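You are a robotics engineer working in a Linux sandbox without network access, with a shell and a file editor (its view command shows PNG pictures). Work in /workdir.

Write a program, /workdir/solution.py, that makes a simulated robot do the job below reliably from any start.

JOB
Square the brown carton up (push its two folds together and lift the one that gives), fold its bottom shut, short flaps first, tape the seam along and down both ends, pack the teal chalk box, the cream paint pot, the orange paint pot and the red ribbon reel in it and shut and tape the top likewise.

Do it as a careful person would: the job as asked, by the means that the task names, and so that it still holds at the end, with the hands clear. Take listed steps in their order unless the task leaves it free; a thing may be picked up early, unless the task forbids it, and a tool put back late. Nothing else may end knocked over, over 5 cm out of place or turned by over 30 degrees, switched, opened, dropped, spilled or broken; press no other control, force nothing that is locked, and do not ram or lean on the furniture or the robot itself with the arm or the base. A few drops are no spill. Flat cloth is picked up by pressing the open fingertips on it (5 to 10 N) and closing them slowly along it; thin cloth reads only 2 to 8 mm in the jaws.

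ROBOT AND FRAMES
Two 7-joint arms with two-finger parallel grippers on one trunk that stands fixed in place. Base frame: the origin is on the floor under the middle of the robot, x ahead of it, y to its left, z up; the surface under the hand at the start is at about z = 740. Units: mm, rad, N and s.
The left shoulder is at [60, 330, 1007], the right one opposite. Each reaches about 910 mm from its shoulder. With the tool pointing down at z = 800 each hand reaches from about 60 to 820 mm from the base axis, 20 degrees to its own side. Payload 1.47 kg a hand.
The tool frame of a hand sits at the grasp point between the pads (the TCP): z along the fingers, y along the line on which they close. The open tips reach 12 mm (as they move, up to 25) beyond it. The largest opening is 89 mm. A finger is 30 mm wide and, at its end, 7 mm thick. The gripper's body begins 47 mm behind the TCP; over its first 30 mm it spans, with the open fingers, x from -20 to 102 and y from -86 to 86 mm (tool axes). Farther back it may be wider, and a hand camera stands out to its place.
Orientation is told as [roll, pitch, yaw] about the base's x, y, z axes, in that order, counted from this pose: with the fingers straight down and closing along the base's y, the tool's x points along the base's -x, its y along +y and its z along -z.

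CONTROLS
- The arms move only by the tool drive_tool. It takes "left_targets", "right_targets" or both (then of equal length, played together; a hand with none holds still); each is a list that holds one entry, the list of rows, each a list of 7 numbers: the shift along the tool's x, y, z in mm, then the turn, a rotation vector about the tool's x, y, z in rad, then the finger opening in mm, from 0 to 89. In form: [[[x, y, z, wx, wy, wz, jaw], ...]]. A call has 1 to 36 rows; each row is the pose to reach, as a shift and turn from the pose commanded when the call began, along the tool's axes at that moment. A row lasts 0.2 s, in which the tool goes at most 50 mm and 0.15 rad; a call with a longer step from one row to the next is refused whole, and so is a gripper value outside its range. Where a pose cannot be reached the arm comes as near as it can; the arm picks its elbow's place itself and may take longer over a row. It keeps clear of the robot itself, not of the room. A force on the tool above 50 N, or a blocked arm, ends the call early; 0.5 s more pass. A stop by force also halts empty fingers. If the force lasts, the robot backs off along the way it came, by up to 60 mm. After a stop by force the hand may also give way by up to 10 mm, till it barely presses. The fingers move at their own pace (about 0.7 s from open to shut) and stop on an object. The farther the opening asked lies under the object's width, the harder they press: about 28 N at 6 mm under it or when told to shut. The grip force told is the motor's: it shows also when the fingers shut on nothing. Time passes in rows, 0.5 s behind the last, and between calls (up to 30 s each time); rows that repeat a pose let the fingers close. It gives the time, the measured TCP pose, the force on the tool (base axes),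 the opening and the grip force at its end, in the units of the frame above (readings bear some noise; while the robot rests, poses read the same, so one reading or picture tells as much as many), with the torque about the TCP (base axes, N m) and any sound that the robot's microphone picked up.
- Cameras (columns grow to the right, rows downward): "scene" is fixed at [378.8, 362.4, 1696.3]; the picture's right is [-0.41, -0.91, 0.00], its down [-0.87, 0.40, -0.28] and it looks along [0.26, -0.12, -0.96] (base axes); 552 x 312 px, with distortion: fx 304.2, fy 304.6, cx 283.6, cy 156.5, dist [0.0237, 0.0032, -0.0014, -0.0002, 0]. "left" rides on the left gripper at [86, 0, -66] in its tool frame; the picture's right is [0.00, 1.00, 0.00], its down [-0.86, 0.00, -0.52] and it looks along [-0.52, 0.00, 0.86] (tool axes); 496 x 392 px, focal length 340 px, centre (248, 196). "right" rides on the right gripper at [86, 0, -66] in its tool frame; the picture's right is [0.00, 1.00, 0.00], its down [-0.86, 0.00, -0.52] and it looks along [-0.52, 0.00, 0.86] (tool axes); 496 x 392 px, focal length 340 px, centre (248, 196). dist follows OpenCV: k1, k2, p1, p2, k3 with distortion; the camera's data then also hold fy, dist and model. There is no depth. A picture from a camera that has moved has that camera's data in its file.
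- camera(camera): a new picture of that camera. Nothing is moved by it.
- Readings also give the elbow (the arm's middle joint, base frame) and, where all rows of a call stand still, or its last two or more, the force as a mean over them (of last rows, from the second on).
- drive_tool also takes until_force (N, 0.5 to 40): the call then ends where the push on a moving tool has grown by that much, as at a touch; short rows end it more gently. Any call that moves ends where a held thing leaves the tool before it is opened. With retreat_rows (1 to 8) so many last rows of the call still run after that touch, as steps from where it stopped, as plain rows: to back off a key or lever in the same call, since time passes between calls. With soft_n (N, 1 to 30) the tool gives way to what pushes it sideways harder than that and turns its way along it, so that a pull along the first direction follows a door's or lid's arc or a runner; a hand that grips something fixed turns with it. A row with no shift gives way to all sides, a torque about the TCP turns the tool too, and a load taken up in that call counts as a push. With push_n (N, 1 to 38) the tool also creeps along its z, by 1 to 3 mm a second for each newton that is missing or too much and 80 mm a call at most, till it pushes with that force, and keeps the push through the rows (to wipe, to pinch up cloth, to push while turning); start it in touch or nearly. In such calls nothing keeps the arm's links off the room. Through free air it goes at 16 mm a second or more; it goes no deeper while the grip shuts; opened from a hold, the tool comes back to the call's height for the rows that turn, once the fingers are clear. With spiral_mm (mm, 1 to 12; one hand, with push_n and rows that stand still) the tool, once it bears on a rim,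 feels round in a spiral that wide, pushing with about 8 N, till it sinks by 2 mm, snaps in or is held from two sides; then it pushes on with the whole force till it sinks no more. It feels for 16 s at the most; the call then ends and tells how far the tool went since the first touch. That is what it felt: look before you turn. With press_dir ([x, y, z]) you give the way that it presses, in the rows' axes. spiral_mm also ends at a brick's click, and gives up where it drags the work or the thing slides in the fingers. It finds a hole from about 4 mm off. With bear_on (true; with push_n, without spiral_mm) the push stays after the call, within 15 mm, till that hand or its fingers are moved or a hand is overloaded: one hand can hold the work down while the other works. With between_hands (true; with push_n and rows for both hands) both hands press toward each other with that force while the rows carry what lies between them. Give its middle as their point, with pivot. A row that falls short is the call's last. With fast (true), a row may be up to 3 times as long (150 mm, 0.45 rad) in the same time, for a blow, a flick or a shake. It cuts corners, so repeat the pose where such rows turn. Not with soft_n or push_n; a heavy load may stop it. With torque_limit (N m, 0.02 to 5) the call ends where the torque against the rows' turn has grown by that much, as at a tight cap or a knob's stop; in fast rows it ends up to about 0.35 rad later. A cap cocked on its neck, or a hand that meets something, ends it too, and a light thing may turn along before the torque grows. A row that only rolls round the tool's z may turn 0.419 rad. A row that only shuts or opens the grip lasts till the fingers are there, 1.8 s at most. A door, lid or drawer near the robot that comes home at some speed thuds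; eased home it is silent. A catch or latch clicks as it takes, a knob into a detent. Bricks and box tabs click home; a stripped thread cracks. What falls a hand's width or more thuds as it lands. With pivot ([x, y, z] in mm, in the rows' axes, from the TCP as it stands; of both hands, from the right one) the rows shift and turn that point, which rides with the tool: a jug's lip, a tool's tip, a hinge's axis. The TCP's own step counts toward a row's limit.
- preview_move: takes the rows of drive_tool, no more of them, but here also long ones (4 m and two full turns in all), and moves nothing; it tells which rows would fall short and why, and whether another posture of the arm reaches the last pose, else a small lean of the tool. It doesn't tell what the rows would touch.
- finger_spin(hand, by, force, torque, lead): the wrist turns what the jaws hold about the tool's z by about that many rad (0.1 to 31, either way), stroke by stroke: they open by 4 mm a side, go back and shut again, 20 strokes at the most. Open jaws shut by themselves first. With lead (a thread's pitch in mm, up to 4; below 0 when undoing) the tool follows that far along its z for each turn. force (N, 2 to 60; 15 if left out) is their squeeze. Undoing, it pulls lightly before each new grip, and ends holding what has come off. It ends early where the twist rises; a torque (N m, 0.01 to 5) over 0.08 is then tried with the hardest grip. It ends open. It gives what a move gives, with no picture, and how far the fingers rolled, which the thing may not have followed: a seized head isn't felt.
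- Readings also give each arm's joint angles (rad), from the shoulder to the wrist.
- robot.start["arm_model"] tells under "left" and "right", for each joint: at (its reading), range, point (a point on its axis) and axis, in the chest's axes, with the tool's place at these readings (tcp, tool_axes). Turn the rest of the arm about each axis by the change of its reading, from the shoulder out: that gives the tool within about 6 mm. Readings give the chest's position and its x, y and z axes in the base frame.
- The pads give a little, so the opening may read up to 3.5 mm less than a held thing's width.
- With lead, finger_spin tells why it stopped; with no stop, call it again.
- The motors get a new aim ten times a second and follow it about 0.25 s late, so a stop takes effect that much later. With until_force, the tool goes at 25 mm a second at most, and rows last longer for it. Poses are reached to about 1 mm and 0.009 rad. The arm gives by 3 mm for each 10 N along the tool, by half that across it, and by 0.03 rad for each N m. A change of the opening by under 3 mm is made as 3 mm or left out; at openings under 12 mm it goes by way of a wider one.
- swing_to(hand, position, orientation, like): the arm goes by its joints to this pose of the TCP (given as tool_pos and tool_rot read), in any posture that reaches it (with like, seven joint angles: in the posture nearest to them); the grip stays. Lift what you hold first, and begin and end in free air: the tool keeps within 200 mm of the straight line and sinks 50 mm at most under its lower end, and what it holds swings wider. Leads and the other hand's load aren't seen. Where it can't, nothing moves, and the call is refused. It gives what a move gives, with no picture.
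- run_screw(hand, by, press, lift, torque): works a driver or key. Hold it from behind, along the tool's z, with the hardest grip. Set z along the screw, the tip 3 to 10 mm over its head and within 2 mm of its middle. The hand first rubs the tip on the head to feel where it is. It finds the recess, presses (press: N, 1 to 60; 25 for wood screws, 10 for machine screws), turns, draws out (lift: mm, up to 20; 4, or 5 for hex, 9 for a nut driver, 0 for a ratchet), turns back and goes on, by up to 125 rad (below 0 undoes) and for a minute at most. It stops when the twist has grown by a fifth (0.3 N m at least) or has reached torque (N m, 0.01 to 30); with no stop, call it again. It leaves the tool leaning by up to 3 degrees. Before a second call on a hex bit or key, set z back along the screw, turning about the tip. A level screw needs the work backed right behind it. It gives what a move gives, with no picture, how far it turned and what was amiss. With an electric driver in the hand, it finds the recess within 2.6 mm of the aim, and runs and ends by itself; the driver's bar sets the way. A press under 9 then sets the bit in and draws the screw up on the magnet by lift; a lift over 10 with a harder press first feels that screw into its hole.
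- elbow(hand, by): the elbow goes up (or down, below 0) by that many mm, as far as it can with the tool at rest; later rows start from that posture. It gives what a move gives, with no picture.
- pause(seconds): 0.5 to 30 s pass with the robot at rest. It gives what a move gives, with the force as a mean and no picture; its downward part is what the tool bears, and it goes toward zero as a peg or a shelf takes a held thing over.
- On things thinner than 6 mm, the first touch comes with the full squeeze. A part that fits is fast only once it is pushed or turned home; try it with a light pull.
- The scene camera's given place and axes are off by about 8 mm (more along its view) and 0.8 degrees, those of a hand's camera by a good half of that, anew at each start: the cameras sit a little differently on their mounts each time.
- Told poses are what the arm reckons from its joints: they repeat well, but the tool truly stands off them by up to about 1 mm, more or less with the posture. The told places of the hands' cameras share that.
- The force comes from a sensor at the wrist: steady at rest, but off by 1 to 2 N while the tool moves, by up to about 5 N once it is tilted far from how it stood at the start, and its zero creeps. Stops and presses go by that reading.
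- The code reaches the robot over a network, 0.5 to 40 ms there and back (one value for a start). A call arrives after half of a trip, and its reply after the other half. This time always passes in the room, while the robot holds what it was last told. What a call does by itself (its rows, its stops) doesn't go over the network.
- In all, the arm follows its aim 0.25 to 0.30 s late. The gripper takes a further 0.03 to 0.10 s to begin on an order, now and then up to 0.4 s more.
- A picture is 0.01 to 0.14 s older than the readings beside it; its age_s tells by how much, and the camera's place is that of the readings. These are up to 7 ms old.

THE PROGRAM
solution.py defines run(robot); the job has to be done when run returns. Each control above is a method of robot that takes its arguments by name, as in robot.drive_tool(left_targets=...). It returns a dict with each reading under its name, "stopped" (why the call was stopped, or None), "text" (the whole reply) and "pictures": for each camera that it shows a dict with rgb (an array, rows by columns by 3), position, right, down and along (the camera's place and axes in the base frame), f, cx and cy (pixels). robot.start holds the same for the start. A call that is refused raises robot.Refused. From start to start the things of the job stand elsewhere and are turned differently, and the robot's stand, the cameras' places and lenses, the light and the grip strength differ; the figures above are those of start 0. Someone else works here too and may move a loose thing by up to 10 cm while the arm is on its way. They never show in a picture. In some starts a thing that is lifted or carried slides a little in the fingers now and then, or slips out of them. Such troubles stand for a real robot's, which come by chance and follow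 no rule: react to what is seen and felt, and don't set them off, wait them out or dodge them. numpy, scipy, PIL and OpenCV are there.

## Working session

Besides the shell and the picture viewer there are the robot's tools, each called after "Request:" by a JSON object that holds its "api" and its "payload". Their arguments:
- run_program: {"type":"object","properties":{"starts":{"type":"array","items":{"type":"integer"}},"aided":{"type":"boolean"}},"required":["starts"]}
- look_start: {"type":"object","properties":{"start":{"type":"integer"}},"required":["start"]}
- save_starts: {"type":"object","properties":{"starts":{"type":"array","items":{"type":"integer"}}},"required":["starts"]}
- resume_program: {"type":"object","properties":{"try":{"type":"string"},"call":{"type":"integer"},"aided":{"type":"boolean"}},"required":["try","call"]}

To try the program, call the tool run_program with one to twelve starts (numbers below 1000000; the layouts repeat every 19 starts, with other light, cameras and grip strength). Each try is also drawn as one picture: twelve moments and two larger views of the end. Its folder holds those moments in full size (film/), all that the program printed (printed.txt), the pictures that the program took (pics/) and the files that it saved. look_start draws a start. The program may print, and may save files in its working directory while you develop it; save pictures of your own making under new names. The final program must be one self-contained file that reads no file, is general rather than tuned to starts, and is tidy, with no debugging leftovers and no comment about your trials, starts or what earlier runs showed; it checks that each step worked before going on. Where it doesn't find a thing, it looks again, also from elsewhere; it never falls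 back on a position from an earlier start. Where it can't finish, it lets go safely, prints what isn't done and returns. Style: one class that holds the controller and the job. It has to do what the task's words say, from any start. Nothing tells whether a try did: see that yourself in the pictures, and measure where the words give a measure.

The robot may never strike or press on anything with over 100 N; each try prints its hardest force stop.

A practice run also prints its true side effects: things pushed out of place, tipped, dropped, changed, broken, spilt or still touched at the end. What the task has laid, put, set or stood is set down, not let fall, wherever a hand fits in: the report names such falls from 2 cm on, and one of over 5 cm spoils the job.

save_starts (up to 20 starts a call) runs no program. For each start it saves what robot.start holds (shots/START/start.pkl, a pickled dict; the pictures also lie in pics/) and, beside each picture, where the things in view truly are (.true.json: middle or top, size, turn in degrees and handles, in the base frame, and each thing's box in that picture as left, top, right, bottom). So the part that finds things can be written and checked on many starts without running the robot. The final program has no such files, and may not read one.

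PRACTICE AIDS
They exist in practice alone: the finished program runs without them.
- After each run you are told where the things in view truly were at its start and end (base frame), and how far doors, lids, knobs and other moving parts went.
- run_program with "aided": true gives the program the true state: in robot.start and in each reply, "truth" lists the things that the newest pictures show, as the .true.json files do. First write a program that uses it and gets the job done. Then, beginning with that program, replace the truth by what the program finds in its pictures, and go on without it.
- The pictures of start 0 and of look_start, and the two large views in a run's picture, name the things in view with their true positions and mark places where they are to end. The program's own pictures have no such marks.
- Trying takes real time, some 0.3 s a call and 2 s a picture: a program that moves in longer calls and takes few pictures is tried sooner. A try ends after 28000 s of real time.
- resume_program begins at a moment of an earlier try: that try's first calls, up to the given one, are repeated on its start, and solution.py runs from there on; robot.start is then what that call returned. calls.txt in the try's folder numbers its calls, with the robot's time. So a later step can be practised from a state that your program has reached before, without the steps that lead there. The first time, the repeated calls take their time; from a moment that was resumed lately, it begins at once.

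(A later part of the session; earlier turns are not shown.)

```bash
cd /workdir; cat src/e_square.py
```

```text
    # Squaring the carton up

    @staticmethod
    def fold_ways(values, height=0.0):
        """Both hands just outside the two folds of the lying tube."""
        middle, u, _ = axes(values, height)
        half = u * (LENGTH / 2 + WIDTH / 2 * cos(values[3]) + 5)
        rise = Z * WIDTH * (sin(values[3]) - sin(FLAT))
        return palm(middle - half, -u, 5), palm(middle + half + rise, u, 15, camera=-1)

    @staticmethod
    def side_way(hand, at, half, pitch, tilt=24.0):
        """A hand on its side of something at (x, y, z, yaw), the fingers raised by pitch from straight down."""
        out = along(at[3] + (90 if hand == 'left' else -90))
        return palm(vec(*at[:3]) + out * half, out, tilt, along(at[3]) * sin(pitch) - Z * cos(pitch))

    def place_for_blank(self):
        """The place nearest to the blank where there is room to open it and to stand it up."""
        def option(place):
            middle, u, v = axes(place)
            leaning = [(*(middle + u * (SLIDE - 189 - rise) + v * b + Z * rise), 1)
                       for rise in (20, 55) for b in range(-120, 121, 20)]
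            opened = (*(middle + u * (SLIDE - 75) + Z * 88), place[2] + 90)
            ways = zip(self.fold_ways((*place, FLAT)), (self.side_way(hand, opened, 140, 40, 36) for hand in HANDS))
            away = np.linalg.norm(place - self.carton[:3])
            cost = (away > 0) * 5 + away / 60 + abs(place[2] + 90) / 6 + abs(place[1] - 50) / 60
            return place, cost, [self.rim_balls(place, 372, 248), leaning], dict(zip(HANDS, ways))

        nearest = max(self.front + 118, 420)
        places = [vec(*place) for place in itertools.product(
            np.arange(nearest, max(nearest + 1, 601), 20), range(-40, 161, 15), range(-104, -75, 7))]
        fine = np.array(list(itertools.product(range(-12, 13, 6), range(-8, 9, 4), range(-4, 5, 2))))
        places = list(self.choose(map(option, places), self.obstacles())[0] + fine)
        if abs(self.carton[2] + 90) < 19 and nearest - 15 < self.carton[0] < 615:
            places.append(self.carton[:3])
        return self.choose(map(option, places), self.obstacles())[0]

    def drag_route(self, goal):
        """Places that the blank passes on its way to a goal, turning where there is room."""
        def option(pivot):
            stops = np.array([self.carton[:3], (*pivot, self.carton[2]), (*pivot, goal[2]), goal])
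            route = [a + (b - a) * part for a, b in zip(stops, stops[1:]) for part in np.arange(1, 9) / 8]
            length = np.linalg.norm(np.diff(stops[:, :2], axis=0), axis=1).sum()
            return route, length / 50, [self.rim_balls(place, 372, 248) for place in route[3:]], {}

        pivots = [goal[:2] + (dx, dy) for dx in range(-60, 41, 20) for dy in range(-80, 81, 20)]
        return self.choose([option(pivot) for pivot in pivots if pivot[0] > self.front + 85], self.obstacles())[0]

    def drag_blank(self, goal):
        """Slides the blank towards a place under the fingertips of both hands."""
        swing = np.clip(wrap(goal[2] - self.carton[2]), -90, 90)
        route = self.drag_route(vec(*goal[:2], self.carton[2] + swing))

        def tips(place, heights):
            yaw = place[2] - self.carton[2] - swing / 2
            return tuple((vec(*place[:2], height) + along(yaw + side) * 95, tool(yaw), 0)
                         for side, height in zip((90, -90), heights))

        above = TABLE + tip_reach(0) + 20 + WIDTH * sin(self.carton[3])
        self.ensure(self.fly(1000, **dict(zip(HANDS, tips(self.carton, (above, above))))), "the blank can't be reached")
        zero = {hand: self.force(hand) for hand in HANDS}
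        if all(self.touch(hand, -Z * 22, 3) for hand in HANDS):
            for hand in HANDS:
                self.press(hand, -Z, 6.5, 0.25, zero[hand])
            heights = [self.aim[hand][0][2] for hand in HANDS]
            self.move_both(*(tips(place, heights) for place in route), step=10, spin=0.06)
            self.carton[:3] = route[-1]
        self.rise(40)

    def rise(self, by):
        self.move_both([raised(self.aim[hand], by) for hand in HANDS], step=20)

    def take_folds(self):
        """Sets the fingertips against the two folds; returns the points where they touch, or None."""
        views = self.look(1000, **dict(zip(HANDS, self.fold_ways(self.carton, 130))))
        values = self.locate(lying_tube, [self.carton], (10, 10, 4, 1), views, span=0, least=0.5)
        if values is None or np.linalg.norm(values - self.carton) > 12:
            return None
        u = along(self.carton[2])
        self.move_both(self.fold_ways(self.carton, 30), self.fold_ways(self.carton, 12), step=20)
        for hand, way, corner, clear in zip(HANDS, self.fold_ways(self.carton), (3.3, 9.8), (0.5, 2.0)):
            if hand == 'left' or self.carton[3] < FLAT + 2:
                if not self.touch(hand, -Z * 19, 3) or self.aim[hand][0][2] > way[0][2] + corner + 4:
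                    return None
                self.shift(hand, Z * clear)
            else:
                self.shift(hand, -Z * 2.5)
        self.shift('left', u * 5, step=3)
        if not self.touch('right', -u * 25, 4 if self.carton[3] < 15 else 1.5):
            return None
        return [self.aim[hand][0] + self.aim[hand][1] @ vec(side * FINGER_EDGE, 0, tip_reach(60))
                for hand, side in zip(HANDS, (-1, 1))]

    def open_tube(self, left, right, slide):
        """Pushes the folds together and lifts the right one until the walls stand upright."""
        u, start = along(self.carton[2]), max(FLAT, self.carton[3])
        hinge = right - (u * cos(start) + Z * sin(start)) * WIDTH

        def squeezing(angle, preload, tilt, slid):
            lift = 30 * (sin(tilt) - sin(5))
            angle -= math.degrees(math.asin(lift / LENGTH))
            low = left + u * slid * slide + Z * lift
            high = hinge + u * slid * slide + (u * cos(angle) + Z * sin(angle)) * WIDTH - Z * min(2, angle / 20)
            inward = unit(high - low) * preload
            return palm(low + inward * (1, 1, 0), -u, tilt), palm(high - inward, u, 15, camera=-1)

        stages = [(6, 13, 5, 0), (10, 11, 5, 0), (15, 8, 5, 0), (20, 6, 5, 0), (30, 4, 5, 0),
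                  (45, 2, 5, 0.18), (60, 1, 5, 0.45), (75, 1, 9, 0.82), (88, 1, 15, 1)]
        stages = [stage for stage in stages if stage[0] > start]
        stages = [(start, stages[0][1], 5, 0)] * 3 + stages
        if not self.move_both(*(squeezing(*stage) for stage in stages), step=5, spin=0.04):
            return False
        return self.move('right', palm(hinge + u * (slide + 7) + Z * 144.5, u, 15, camera=-1), step=3)

    def bend_past_square(self, corner):
        """The left hand takes over on the upper wall and leans the tube over, so that it springs back to square."""
        u = along(self.carton[2])
        landing = (vec(*corner[:2], TABLE + WIDTH + 2 * CARD + tip_reach(0)) + u * 38, tool(self.carton[2] + 180), 0)
        start = self.aim['left'][0]
        self.move('left', (start - u * 12 - Z * 3, None, 64), (start - u * 28 + Z * 60,), (start - u * 28 + Z * 185,),
                  raised(landing, 20), step=20, rest=4)
        zero = self.force('left')
        self.move('left', raised(landing, -2), step=5, rest=3)
        if not self.press('left', -Z, 11, 0.3, zero, 1.5):
            return
        start = self.aim['right'][0]
        self.move('right', (start + u * 20 + Z * 5, None, 66), (start + u * 40 + Z * 60,), step=10)

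        def arc(first, angles):
            return [(self.aim['left'][0] + (u * (cos(a) - cos(first)) + Z * (sin(a) - sin(first))) * WIDTH,)
                    for a in angles]

        self.move('left', *arc(87, range(89, 138, 2)), step=6, rest=4, push_n=11)
        self.sync()
        self.shift('left', Z * 2)
        self.move('left', *arc(135, range(132, 94, -3)), step=8)
        self.shift('left', Z * 25, step=5)

    def square_up(self):
        for _ in range(10):
            if 74 < self.carton[3] < 108:
                return
            flat = self.carton[3] < 12
            goal = self.place_for_blank() if flat else self.carton[:3]
            guesses = [self.carton]
            if not np.array_equal(goal, self.carton[:3]):
                self.drag_blank(goal)
            else:
                slide = SLIDE if flat else 0.0
                folds = self.take_folds()
                if folds and self.open_tube(*folds, slide):
                    u = along(self.carton[2])
                    self.bend_past_square(folds[0] + u * slide)
                    guesses = [(*(folds[0] + u * (slide + 105 + 75 * cos(corner)))[:2], self.carton[2], corner)
                               for corner in (82, 60, 40, 20, FLAT)]
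                self.rise(50)
            self.find_carton(lying_tube, *guesses, spread=(20, 20, 8, 10 if len(guesses) > 1 or not flat else 0.5))
        raise Unfinished("the carton didn't open")

    # Turning the carton

    def place_for_carton(self):
        """The place with room for folding, taping, turning over and packing."""
        def option(place):
            floor, u, _ = axes(place)
            ring = [(*(floor + along(a) * 138 + Z * 10), 2) for a in range(0, 360, 10)]
            roll = [(*(floor + u * (198 + 45 * cos(a)) + along(place[2] + 90) * b + Z * (147 + 45 * sin(a))), 9)
                    for a in (-90, -60, -30, 0, 30) for b in (-16, 16)]
            ways = {hand: [self.side_way(hand, (*(floor + Z * rise), yaw), half, -45) for rise, yaw, half in (
                (124, 0, 135), (113, PACKING_YAW, 100), (51, PACKING_YAW, 100))] for hand in HANDS}
            ways['left'] += [self.packing_way(name, (*place[:2], PACKING_YAW)) for name in GOODS]
            ways['right'] += [gun_pose(GUN_SEAT, floor + u * s + Z * (level + h), u, slope) for level in (103, 175)
                              for s, h, slope in ((137, 30, 88), (120, -62, 88), (-134, -12, 34), (-120, -55, 34))]
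            cost = abs(place[0] - 510) / 25 + abs(place[1] - 45) / 25 + abs(place[2] + 25) / 3
            return place, cost, [ring, roll], ways

        nearest = max(self.front + 110, 440)
        places = itertools.product(np.arange(nearest, max(nearest + 1, 571), 15), range(-30, 121, 15), (-25, -35))
        return self.choose([option(vec(*place)) for place in places], self.obstacles())[0]

    def rows_through(self, ways):
        return [row for a, b in zip(ways, ways[1:]) for row in self.between(a, b, self.rows_for(a, b, 25, 0.1))]

    def carrying_style(self, hand, stages, half, angle):
        """The hand's easiest way points through stages (place, part done, gap), as a function of the squeeze."""
        def style(pitch, first, last):
            def way(at, part, gap):
                raising = pitch + angle * (0.5 - part) / (2 if gap > 30 else 1)
                return self.side_way(hand, at, half + gap, raising, first + (last - first) * min(1, part * 1.2))
            return lambda squeeze=0.0: [way(at, part, gap or -squeeze) for at, part, gap in stages]

        def merit(ways):
            first, rows = ways()[0], self.rows_through(ways())
            q = self.inverse(hand, *first[:2])
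            if q is None:
                return -300
            ease, _, course = self.best_posture(hand, first, q, rows)
            balls = [self.hand_balls(*row) for row in rows] + [self.arm_balls(hand, q) for q in course[::3]]
            return ease + 2 * min(15, self.gap(np.vstack(balls), self.obstacles()))

        best = (-np.inf, None)
        for values in itertools.product((0, -10, -20, 10) if angle else (0, 15, 30, -15), (24, 36, 48), (24, 36)):
            if best[0] < 28:
                best = max(best, (merit(style(*values)), style(*values)), key=lambda pair: pair[0])
        return best[1]

    def carry(self, start, end, half, height, angle=0, clear=22.0):
        """Takes the carton between both hands from start to end, (x, y, z, yaw), and tips its far side down by angle."""
        up, side = vec(0, 0, 1, 0), along(start[3] + 90)
        high = [vec(*at[:2], height, at[3]) for at in (start, end)]
        stages = [(start + up * 150, 0, 35), (start + up * 50, 0, clear), (start, 0, clear), (start, 0, 0)]
        stages += [(high[0] + (high[1] - high[0]) * k / 12, k / 12, 0) for k in range(13)]
        stages += [(end + up * 5, 1, 0), (end, 1, 0), (end, 1, 3), (end, 1, 22), (end + up * 130, 1, 35)]
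        styles = [self.carrying_style(hand, stages, half, angle) for hand in HANDS]

        def pairs(first, last, squeeze=0.0):
            return list(zip(*(ways(squeeze) for ways in styles)))[first:last]

        self.ensure(self.fly(1050, **dict(zip(HANDS, pairs(0, 1)[0]))), "the carton can't be reached")
        for hand, ways in zip(HANDS, styles):
            self.set_elbow(hand, self.rows_through(ways()))
        self.ensure(self.move_both(*pairs(1, 3), step=20, rest=3), "the hands didn't get beside the carton")
        zero = self.force('left') - self.force('right')
        self.move_both(*pairs(3, 4, -2), step=6)
        squeeze, force = -1.0, 0.0
        while force < 7.5 and squeeze < 11:
            squeeze += np.clip((9 - force) * 0.5, 1, 3)
            self.move_both(*pairs(3, 4, squeeze), step=2, rest=3)
            force = (self.force('left') - self.force('right') - zero) @ side / 2
        if force > 5:
            self.ensure(self.move_both(*pairs(4, -4, squeeze), step=12, spin=0.07), "the carton couldn't be carried")
            self.move_both(*pairs(-4, -2, squeeze), step=2)
            self.move_both(*pairs(-2, None), step=15)
        else:
            self.move_both(*pairs(0, 3)[::-1], step=15)
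        return force > 5

    def stand_up(self):
        """Stands the tube on its top flaps, bottom up."""
        self.station = self.place_for_carton()
        for _ in range(3):
            x, y, yaw, corner = self.carton
            if self.carry(vec(x, y, TABLE + CARD + sin(corner) * WIDTH / 2, yaw + 90),
                          vec(*self.station[:2], TABLE + WAIST[standing_tube], 0), 113.5, TABLE + 155, 90,
                          18 + WIDTH / 2 * abs(cos(corner))):
                self.find_carton(standing_tube, (*self.station[:2], -90, 90, 0, 0))
                return
            self.find_carton(lying_tube, self.carton)
        raise Unfinished("the carton couldn't be stood up")

    def bring_to(self, yaw):
        """Sets the carton on its place with this yaw; from far round it is first held by its ends."""
        level = TABLE + WAIST[self.shape] + 10
        for _ in range(5):
            place = self.carton[:3]
            if np.linalg.norm(place[:2] - self.station[:2]) < 14 and abs(place[2] - yaw) < 5:
                return
            across, half, goal = (90, 113.5, -52) if place[2] < -62 else (0, 78.5, yaw)
            if self.carry(vec(*place[:2], level, place[2] + across), vec(*self.station[:2], level, goal + across),
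                          half, level + 12):
                place = (*self.station[:2], goal)
            self.find_carton(self.shape, (*place, *self.carton[3:]))
        raise Unfinished("the carton couldn't be brought to its place")

    def turn_over(self):
        """Tips the carton onto its far end and from there onto its taped bottom."""
        self.bring_to(0)
        for before, after, height, shape, goal in (
                (124, 113.5, 180, carton_on_end, vec(*self.station[:2], 0)),
                (113.5, 51.5, 175, upright_carton, vec(*self.station[:2], PACKING_YAW, 90, 0, 0))):
            for _ in range(3):
                if self.carry(vec(*self.carton[:2], TABLE + before, self.carton[2]),
                              vec(*goal[:2], TABLE + after, goal[2]), 78.5, TABLE + height, 90):
                    break
                self.find_carton(self.shape, self.carton)
            else:
                raise Unfinished("the carton couldn't be turned over")
            self.find_carton(shape, goal)
```

```bash
cd /workdir; cat src/f_flaps.py src/g_tape.py
```

```text
    # Folding the flaps

    def fold_flaps(self):
        """Folds the short flaps and holds them down while the long ones are folded over them."""
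        top, u, v = axes(self.carton, WAIST[self.shape] + HEIGHT / 2)
        yaw = self.carton[2]

        def far_short(fold, lever, off=0.0, lift=0.0):
            """The left hand's far finger draws the flap in; its near finger ends on the other short flap."""
            rotation = tool(yaw - 90, 10)
            point = (top + u * LENGTH / 2 + v * 30 + Z * (lift - CARD) + (Z * cos(fold) - u * sin(fold)) * lever
                     + (u * cos(fold) + Z * sin(fold)) * (CARD + off))
            return point - u * 44.5 - rotation @ vec(-15, 0, tip_reach(89)), rotation, 89

        def near_short(fold, lever, off=0.0, lift=0.0):
            hinge = top - u * LENGTH / 2 - v * 15 + Z * (lift - CARD)
            return on_flap(hinge, -u, fold, lever, turn(u, 10) @ palm_frame(-u, 30), 0, off)

        def right_long(fold, lever, off=0.0, lift=0.0):
            return on_flap(top - v * WIDTH / 2 - u * 80 + Z * lift, -v, fold, lever, palm_frame(-v, 30), 0, off)

        def left_long(fold, lever, off=0.0, lift=0.0):
            rotation = frame(-Z * cos(30) - v * sin(30), u)
            return on_flap(top + v * WIDTH / 2 - u * 80 + Z * lift, v, fold, lever, rotation, 0, off)

        self.ensure(self.fly(1060, left=far_short(0, 68, 10, 50), right=near_short(0, 60, 15, 50)),
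                    "the short flaps can't be reached")
        self.move_both((far_short(0, 68, 10), near_short(0, 60, 12)), step=15)
        stages = ((0, 68, 0, 60), (8, 66, 10, 56), (16, 64, 22, 52), (26, 63, 36, 48), (38, 62, 52, 44),
                  (50, 62, 68, 42), (62, 63, 84, 40), (78, 64, 94, 40), (93, 65, 96, 40))
        self.move_both(*((far_short(*stage[:2]), near_short(*stage[2:])) for stage in stages), step=5)
        self.move('right', near_short(96, 40, 30), near_short(96, 20, 100), right_long(0, 68, 25, 60),
                  right_long(0, 68, 12), step=25)
        spiral = ((0, 68), (8, 65), (16, 62), (24, 59), (32, 56), (42, 53), (52, 51), (62, 50), (75, 50), (91, 50))
        self.move('right', *(right_long(*stage) for stage in spiral[:-2]), step=5)
        self.move('left', far_short(93, 65, 0, 40), (far_short(93, 65, 0, 110)[0] + v * 30,), step=20)
        self.move('right', *(right_long(*stage) for stage in spiral[-2:]), step=5)
        self.move('left', left_long(0, 68, 25, 60), left_long(0, 68, 12))
        self.move('left', *(left_long(*stage) for stage in spiral), step=5, rest=2)
        self.move_both(*((left_long(*stage), right_long(*stage))
                         for stage in ((70, 50), (45, 50), (30, 50, 10), (30, 50, 30, 60))), step=10)

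    def shut(self):
        for _ in range(3):
            self.bring_to(self.station[2])
            self.fold_flaps()
            self.find_carton(self.shape, (*self.carton[:3], 90, 86, 42), spread=(15, 15, 6, 2, 3, 10))
            if self.carton[5] > 28:
                return
        raise Unfinished("the flaps didn't fold")

    def hold_flaps(self):
        """Closes the left hand's fingers on both long flaps until they lie flat, and presses on them."""
        top, u, _ = axes(self.carton, WAIST[self.shape] + HEIGHT / 2)
        rotation = tool(self.carton[2], 25)

        def closing(fold):
            opening = min(89.0, WIDTH - 2 * (58 * sin(fold) - CARD * cos(fold)))
            point = top - u * 80 + Z * (58 * cos(fold) + CARD * sin(fold))
            return point - rotation @ vec(-15, 0, tip_reach(opening)), rotation, opening

        self.ensure(self.fly(1080, left=(*raised(closing(40), 40)[:2], 89)), "the long flaps can't be reached")
        zero = self.force('left')
        self.move('left', (*closing(40)[:2], 89), step=10)
        self.move('left', *(closing(fold) for fold in range(42, 91, 4)), step=4)
        self.press('left', -Z, 16, 0.5, zero)

    # Taping

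    def gun_ways(self):
        """The hand on the lying gun's handle, with the handle lifted, and with the gun stood on its nose."""
        place = self.places['gun']
        middle, _, v = axes(place, GUN_HEIGHT)
        grip, nose = (middle + turn(Z, place[2]) @ point for point in (GUN_GRIP, NOSE))
        lifted = grip + Z * (turn(v, 27) @ (grip - nose) + nose - grip)[2]
        nose = lifted - turn(v, 27) @ (grip - nose)
        tipping = [(nose + turn(v, 27 + more) @ (grip - middle - turn(Z, place[2]) @ NOSE), tool(place[2], 20 - more), 0)
                   for more in range(5, 36, 5)]
        return (grip, tool(place[2], 20), 20), (lifted, tool(place[2], 20), 20), tipping

    def seat_seen(self):
        """The TCP's x and y in the gun's axes and the tool's lean to the gun, by where the hub of its roll shows."""
        position, rotation = self.pose('right')

        def hub(values):
            basis = rotation @ tool(0, values[2]).T
            return placed(GUN[1:2], position - basis @ vec(*values[:2], GUN_SEAT[0][2]), basis)

        views = [{**self.view('right'), 'darkest': -9}]
        for back, lean in itertools.product((0, 12, -10, 24), (45, 35, 55)):
            values, share = self.fit(hub, (GUN_SEAT[0][0] - back, GUN_SEAT[0][1], lean), (10, 3, 5), views, (40, 20, 10, 4))
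            if share > 0.7:
                return values
        raise Unfinished("the tape gun doesn't sit in the hand as it should")

    def measure_seat(self):
        """Notes how the gun sits in the fingers, where it may have slid."""
        x, _, lean = self.seat_seen()
        self.seat = (vec(x, *GUN_SEAT[0][1:]), tool(0, lean + self.lean_error))

    def take_gun(self):
        for _ in range(5):
            grip, lifted, tipping = self.gun_ways()
            views = self.look(1060, right=(grip[0] + Z * 130, grip[1], 89))
            place = self.spot_gun(views)
            if place is None or np.linalg.norm(place - self.places['gun']) > 15:
                self.find('gun')
                continue
            self.places['gun'] = place
            grip, lifted, tipping = self.gun_ways()
            self.move('right', (grip[0] + Z * 50, grip[1], 46), step=20)
            if self.move('right', grip[:2], step=4, until_force=6):
                self.grip('right', 20)
                if 17 < self.width('right') < 26:
                    self.move('right', lifted, step=6)
                    self.grip('right', 0)
                    if self.width('right') > 15:
                        self.held['right'], self.seat = ('tape gun', self.width('right')), GUN_SEAT
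                        self.lean_error = 45 - self.seat_seen()[2]
                        self.move('right', *tipping, step=10, spin=0.05)
                        self.fly(pace=0.5, right=raised(self.aim['right'], 60))
                        return
            self.grip('right', 46)
            self.shift('right', Z * 80, step=15)
            self.find('gun')
        raise Unfinished("the tape gun couldn't be picked up")

    def put_gun_back(self):
        grip, lifted, tipping = self.gun_ways()
        self.fly(990, 0.6, right=raised(tipping[-1], 25))
        self.move('right', *tipping[::-1], (lifted[0] - Z * 8, lifted[1]), step=6, spin=0.05)
        self.held.pop('right')
        self.grip('right', 20)
        self.move('right', grip, step=6)
        self.grip('right', 46)
        self.shift('right', Z * 100, step=20)

    def lay_tape(self):
        """Rolls tape up the far wall, along the seam and down the near wall, and cuts it there."""
        top, u, v = axes(self.carton, WAIST[self.shape] + HEIGHT / 2 + CARD)

        def roller(s, h, slope, aside=0.0):
            return gun_pose(self.seat, top + u * s + v * aside + Z * h, u, slope)

        def roll(*ways, step=8, spin=0.08):
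            self.ensure(self.move('right', *ways, step=step, spin=spin, rest=3), "the tape gun didn't get along")
            return self.force('right') - zero

        def wall_press(side, h, slope, s, give):
            for _ in range(5):
                missing = 5.2 - side * roll(roller(side * s, h, slope), step=4) @ u
                if abs(missing) < 0.3:
                    break
                s -= np.clip(missing * give, -7, 7)
            return s

        self.ensure(self.fly(1000, 0.6, right=roller(137, 30, 88, -170)), "the tape gun can't be brought to the carton")
        self.measure_seat()
        self.hold_flaps()
        zero = self.force('right')
        roll(roller(137, 30, 88), roller(137, -62, 88), step=15)
        zero = self.force('right')
        s = wall_press(1, -62, 88, 118, 2.3)
        roll(roller(s, -8, 88))
        roll(*(roller(s + ds, h, 88) for ds, h in ((0.5, 0.6), (1.5, 4), (2.2, 7), (1.3, 9), (-1.4, 10.5), (-5.5, 11))), step=4)
        level = 14.5
        for s, slope in ((103, 88), (103, 88), (80, 86), (55, 84), (20, 70), (-30, 60), (-70, 55), (-108, 50)):
            give = 0.45 + 2.1 * cos(slope + 9) ** 2
            level += (roll(roller(s, level - 7.5 * give, slope))[2] - 7.5) * give
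            if s == 55:
                start = self.aim['left'][0]
                self.move('left', (start + Z * 30, None, 44), (start + Z * 60 + v * 170,), step=25)
        rotation = frame(-Z * cos(20) - v * sin(20), u)
        corner = (top + v * 45 + u * 30 - rotation @ vec(0, -9, tip_reach(0)), rotation, 0)
        self.move('left', raised(corner, 60), raised(corner, 6), step=20, rest=3)
        self.press('left', -Z, 15, 0.4, self.force('left'), 6)
        roll(roller(-112, 24, 50), roller(-132, 14, 36), roller(-134, -12, 34), step=6, spin=0.05)
        zero = self.force('right')
        s = wall_press(-1, -12, 34, 121.5, 1.4)
        for h in (-30, -55):
            s -= (5.2 + roll(roller(-s, h, 34)) @ u) * 1.4
        self.heard = []
        for slope in range(38, 71, 4):
            roll(roller(-s, -55, slope))
            if any('snap' in sound for sound in self.heard):
                break
        roll(roller(-160, -45, slope), roller(-170, 40, slope), step=15)
        self.shift('left', Z * 60, step=20)
        self.park('left')
        self.move('right', roller(-170, 40, slope, -170), step=20)

    def tape_shows(self, views):
        """Whether the pictures show tape along the seam and down both ends."""
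        top, u, _ = axes(self.carton, WAIST[self.shape] + HEIGHT / 2 + CARD)
        stretches = [[top + u * s for s in range(-100, 101, 10)]]
        stretches += [[top + u * s - Z * h for h in range(10, 41, 5)] for s in (-114, 114)]
        return [max(np.mean(self.sample(self.likeness(view, 'orange'), self.project(view, np.array(points)), 0) > 0.65)
                    for view in views) for points in stretches]

    def tape(self):
        self.park('left')
        self.take_gun()
        self.lay_tape()
        self.put_gun_back()
        views = self.find_carton(self.shape, (*self.carton[:3], 90, 90, 90), spread=(15, 15, 6, 2, 1, 5))
        self.tape_shows(views)
```

```bash
cd /workdir; cat src/h_pack.py; cat dev/mkdev.sh; cat dev/hook.py 2>/dev/null; ls dev; cat dev/lg.sh dev/lgs.sh
```

```text
    # Packing

    @staticmethod
    def packing_way(name, place):
        """The hand where it lets go of one of the goods in the carton."""
        grip, lean, offset, yaw, floor, opening = PACKING[name]
        point, u, _ = axes(place, floor + grip)
        return point + u * offset, tool(place[2] + yaw, lean), opening

    def grasp_for(self, name):
        """The way point for gripping one of the goods with most room, and that room."""
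        _, length, width, _ = GOODS[name]
        place, (grip, lean) = self.places[name], PACKING[name][:2]
        options = []
        for yaw in (place[2], place[2] + 180) if length > width else range(0, 360, 10):
            way = (axes(place, grip)[0], tool(yaw, lean), width + 18)
            options.append((way, abs(wrap(yaw)) / 45, [], {'left': [way, raised(way, 110)]}))
        return self.choose(options, self.obstacles(name) + [(*self.carton[:3], 116, 81, 0, 920)])

    def pick(self, name):
        width = GOODS[name][2]
        for _ in range(5):
            way, _ = self.grasp_for(name)
            place = self.spot(name, self.look(1000, left=(way[0] + Z * 110, way[1], 89)))
            if place is None or np.linalg.norm((place - self.places[name])[:2]) > 12:
                self.find(name)
                continue
            self.places[name] = place
            way, _ = self.grasp_for(name)
            self.fly(left=raised(way, 50))
            if self.move('left', way, step=5, until_force=5):
                self.grip('left', 0)
                if abs(self.width('left') - width) < 6:
                    self.held['left'] = (name, self.width('left'))
                    return
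                self.grip('left', way[2])
            self.shift('left', Z * 80, step=15)
            self.find(name)
        raise Unfinished(f"the {name} couldn't be picked up")

    def put_in(self, name):
        way = self.packing_way(name, self.carton)
        self.ensure(self.fly(990, 0.8, left=(vec(*way[0][:2], 985), way[1], 0)), f"the {name} can't be brought over the carton")
        self.move('left', (way[0] + Z * 8,), step=10, until_force=5)
        self.touch('left', -Z * 16, 2.5)
        self.held.pop('left')
        self.grip('left', way[2])
        self.move('left', (vec(*way[0][:2], 985),), step=15)
        del self.places[name]

    def pack(self):
        self.park('right')
        for name in GOODS:
            self.pick(name)
            self.put_in(name)
        self.find_carton(self.shape, self.carton)

    # The whole job

    def let_go(self):
        """Sets down what the hands hold and takes them clear."""
        if 'right' in self.held:
            self.put_gun_back()
        self.rise(60)

    def work(self):
        steps = [('finding the things', self.survey), ('squaring the carton up', self.square_up),
                 ('standing it up', self.stand_up),
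                 ('shutting the bottom', self.shut), ('taping the bottom', self.tape),
                 ('turning it over', self.turn_over), ('packing', self.pack),
                 ('shutting the top', self.shut), ('taping the top', self.tape)]
        for index, (_, step) in enumerate(steps):
            try:
                step()
            except (Unfinished, self.robot.Refused) as trouble:
                print(f'Stopped: {trouble}. Not done: ' + ', '.join(name for name, _ in steps[index:]) + '.')
                self.let_go()
                return
        self.park(*HANDS)


def run(robot):
    CartonJob(robot).work()
#!/bin/bash
# mkdev.sh 'python body of run(robot)'
cd /workdir; for f in src/*.py; do cat $f; done > solution.py; cat dev/hook.py >> solution.py
python3 - "$1" <<'P' >> solution.py
import sys
print('def run(robot):'); print('    try:')
for l in sys.argv[1].split('\n'): print('        '+l)
print('    except Exception: log(*[l for l in traceback.format_exc().split(chr(10)) if chr(94) not in l][-5:])')
P
python3 -m py_compile solution.py

import builtins, pickle, time, sys, traceback
np.set_printoptions(precision=1, suppress=True, linewidth=200)
def log(*a):
    with open('log.txt', 'a') as f: builtins.print(*a, file=f)
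def caller():
    f = sys._getframe(2); out = []
    while f and len(out) < 2:
        n = f.f_code.co_name
        if n not in ('play', 'move', 'move_both', 'shift', 'note', 'fly', 'look', 'wrapped', 'touch', 'press', 'grip', '<listcomp>', '<genexpr>', 'roll'): out.append(n)
        f = f.f_back
    return '<'.join(out)
I = lambda v: np.round(v).astype(int)
class Dev(CartonJob):
    verbose = ()
    def __init__(s, robot):
        s.n = 0; s.truth = {}; s.lt = []; s.np = 0
        s.keep(robot.start)
        super().__init__(robot)
    def keep(s, rep):
        s.lt = rep.get('truth') or []
        for t in s.lt: s.truth[t['name']] = t
    def note(s, rep):
        s.n += 1; s.keep(rep); who = caller()
        if rep.get('stopped') and 'as much as was asked' not in rep['stopped']: log('  #%d STOP' % s.n, who, rep['stopped'][:90])
        for l in rep['text'].split('\n'):
            if 'out of reach' in l: log('  #%d SHORT' % s.n, who, l[:5], l[l.find('row'):][:130])
        for k in rep:
            if 'hardest' in k and rep[k] != s.__dict__.get('hard'): s.hard = rep[k]; log('  #%d >>' % s.n, who, k, rep[k], I(vec(*rep['left_elbow'])), I(vec(*rep['right_elbow'])))
        r = super().note(rep)
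        if s.side:
            m = s.wall_room(s.joints('left'))
            if m < 20: log('  #%d WALL %.0f' % (s.n, m), who, I(s.joints('left') * 10), I(s.pose('left')[0]))
        if 'set_elbow' in who: s.swings = s.__dict__.get('swings', 0) + 1
        big = max(np.linalg.norm(s.force(h)) for h in HANDS) > 32
        if big or any(v in who for v in s.verbose) or (rep.get('heard') and 'rip' not in rep['heard']):
            log('  #%d' % s.n, who[:12], 'S' if rep['stopped'] else '', *['%s%s F%s w%.0f' % (h[0], I(s.pose(h)[0]), s.force(h), s.width(h)) for h in HANDS], rep.get('heard') or '', s.cs())
        return r
    def cs(s):
        T = {t['name']: t for t in s.lt}; c = T.get('brown carton')
        a = ' '.join('%s%s=%.0f' % (n[13], {'bott': 'B', 'top ': 'T', 'wall': 'W'}[n.split(' ', 3)[3][:4]], t['now']) for n, t in sorted(T.items()) if 'now' in t and n.startswith('brown carton') and abs(t['now']) >= 1 and 'back wall' not in n and 'right wall' not in n)
        return ('C%s y%d t%d ' % (I(c['centre']), c['yaw'], c['tilt']) if c else '') + a
    def view(s, hand):
        rep = s.robot.camera(camera=hand); s.n += 1; s.keep(rep); p = rep['pictures'][hand]
        pickle.dump((dict(p), s.lt, {k: v for k, v in s.now.items() if k.startswith(('left', 'right'))}, s.mount, s.grey), open('v_%03d%s.pkl' % (s.n, hand[0]), 'wb'))
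        return s.develop(hand, p)
    def fit(s, shape, *a, **k):
        r = super().fit(shape, *a, **k); s.share = r[1]; s.__dict__.setdefault('shares', []).append(round(float(r[1]), 2)); return r
    def locate(s, *a, **k):
        s.shares = []; return super().locate(*a, **k)
    def state(s):
        pickle.dump({k: (v.__name__ if k == 'shape' and v else v) for k, v in s.__dict__.items() if k not in ('robot', 'now', 'lt', 'truth')}, open('s_%03d.pkl' % s.n, 'wb'))
def spy(name, show):
    inner = getattr(CartonJob, name)
    def wrapped(s, *a, **k):
        try: r = inner(s, *a, **k)
        except Exception as e:
            if not getattr(e, 'told', 0): log('#%d' % s.n, name, 'RAISED', repr(e), s.cs()); e.told = 1
            raise
        log('#%d' % s.n, name, *show(s, r, *a)); s.state(); return r
    setattr(Dev, name, wrapped)
def thing(s, name):
    t = s.truth.get('red tape gun' if name == 'gun' else name)
    return (I(t['centre']), t.get('yaw'), t.get('tilt')) if t else None
def err(s, name):
    t = s.truth.get('red tape gun' if name == 'gun' else name); p = s.places.get(name)
    return None if t is None or p is None else '%s%s' % (name[:3], I(np.r_[p[:2] - t['centre'][:2], wrap(2 * (p[2] - t['yaw'])) / 2 if name[:3] in ('gun', 'tea') else 0]))
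def seat_truth(s):
    g = [t for t in s.lt if t['name'] == 'red tape gun']
    if not g: return None
    p, R = s.pose('right'); c = R.T @ (vec(*g[0]['centre']) - p); h = R.T @ (vec(*g[0]['handles'][0]) - p); d = c - h
    ga = math.degrees(math.atan2(d[2], d[0])); RG = tool(0, ga)
    return '%.1f %s' % (ga, (-RG @ c + vec(-93.8, -17, 0) - RG @ h) / 2)
spy('survey', lambda s, r: (s.carton, s.front, s.side, s.leaflet, *[err(s, n) for n in s.places]))
spy('find_carton', lambda s, r, *a: (s.shape.__name__, s.carton, s.shares, s.cs()))
spy('place_for_blank', lambda s, r: (r,))
spy('place_for_carton', lambda s, r: (r,))
spy('take_folds', lambda s, r: (r and (r[1] - r[0]) @ along(s.carton[2]), '%.2f' % s.share))
spy('carry', lambda s, r, *a: (r, I(s.joints('left') * 10), I(s.joints('right') * 10), 'swings', s.__dict__.get('swings')))
spy('find', lambda s, r, n: (n, r, err(s, n)))
spy('take_gun', lambda s, r: (s.places['gun'], seat_truth(s)))
spy('seat_seen', lambda s, r: (r, '%.2f' % s.share, 'true', seat_truth(s)))
if 0: spy('measure_seat', lambda s, r: (s.seat[0], '%.1f' % math.degrees(math.atan2(s.seat[1][0, 2], -s.seat[1][2, 2])), '%.2f' % s.share, 'true', seat_truth(s)))
spy('put_gun_back', lambda s, r: (thing(s, 'gun'),))
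spy('tape_shows', lambda s, r, *a: (np.round(r, 2).tolist(),))
spy('pick', lambda s, r, n: (n, s.width('left'), I(s.joints('left') * 10)))
spy('put_in', lambda s, r, n: (n, thing(s, n), s.cs()))
for n in ('fold_flaps', 'hold_flaps', 'lay_tape'): spy(n, lambda s, r: (s.cs(),))
def restore(j, path):
    d = pickle.load(open(path, 'rb')); d['shape'] = globals().get(d['shape']); j.__dict__.update(d)
def resumed(robot, run, n):
    robot.start['arm_model'] = pickle.load(open('/workdir/sv/%s/start.pkl' % (int(run.split('start')[1]) % 19), 'rb'))['arm_model']
    j = Dev(robot); restore(j, '/workdir/runs/%s/s_%03d.pkl' % (run, n)); return j
base.py
c1.py
col.py
e1.py
e10.py
e11.py
e12.py
e13.py
e14.py
e15.py
e16.py
e17.py
e18.py
e19.py
e2.py
e20.py
e21.py
e22.py
e23.py
e24.py
e25.py
e26.py
e27.py
e3.py
e4.py
e5.py
e6.py
e7.py
e8.py
e9.py
hook.py
lg.sh
lgs.sh
mk.sh
mkdev.sh
mont.py
mv.sh
off.py
pk.py
shut.py
t1.py
t10.py
t11.py
t12.py
t13.py
t14.py
t15.py
t2.py
t3.py
t4.py
t5.py
t6.py
t7.py
t8.py
t9.py
vis.py
#!/bin/bash
cd /workdir; d=$(ls -d runs/* | tail -1); echo $d; cut -c1-${1:-250} $d/log.txt; tail -5 $d/printed.txt | cut -c1-250
#!/bin/bash
# lgs.sh N [width]: logs of the last N runs, condensed
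cd /workdir; for d in $(ls -d runs/* | tail -$1); do echo "== $d"; grep -v -E 'carry True|hold_flaps C|lay_tape C|fold_flaps C|place_for_blank|take_gun| snap ' $d/log.txt | sed -E 's/ [a-z][BT]=(90|-?[12])\b//g; s/ lW=(89|90|91)//; s/ t90//; s/find_carton/fc/; s/standing_tube/st/; s/upright_carton/up/; s/ +/ /g; s/array//' | cut -c1-${2:-150}; tail -3 $d/printed.txt | cut -c1-200; done
```

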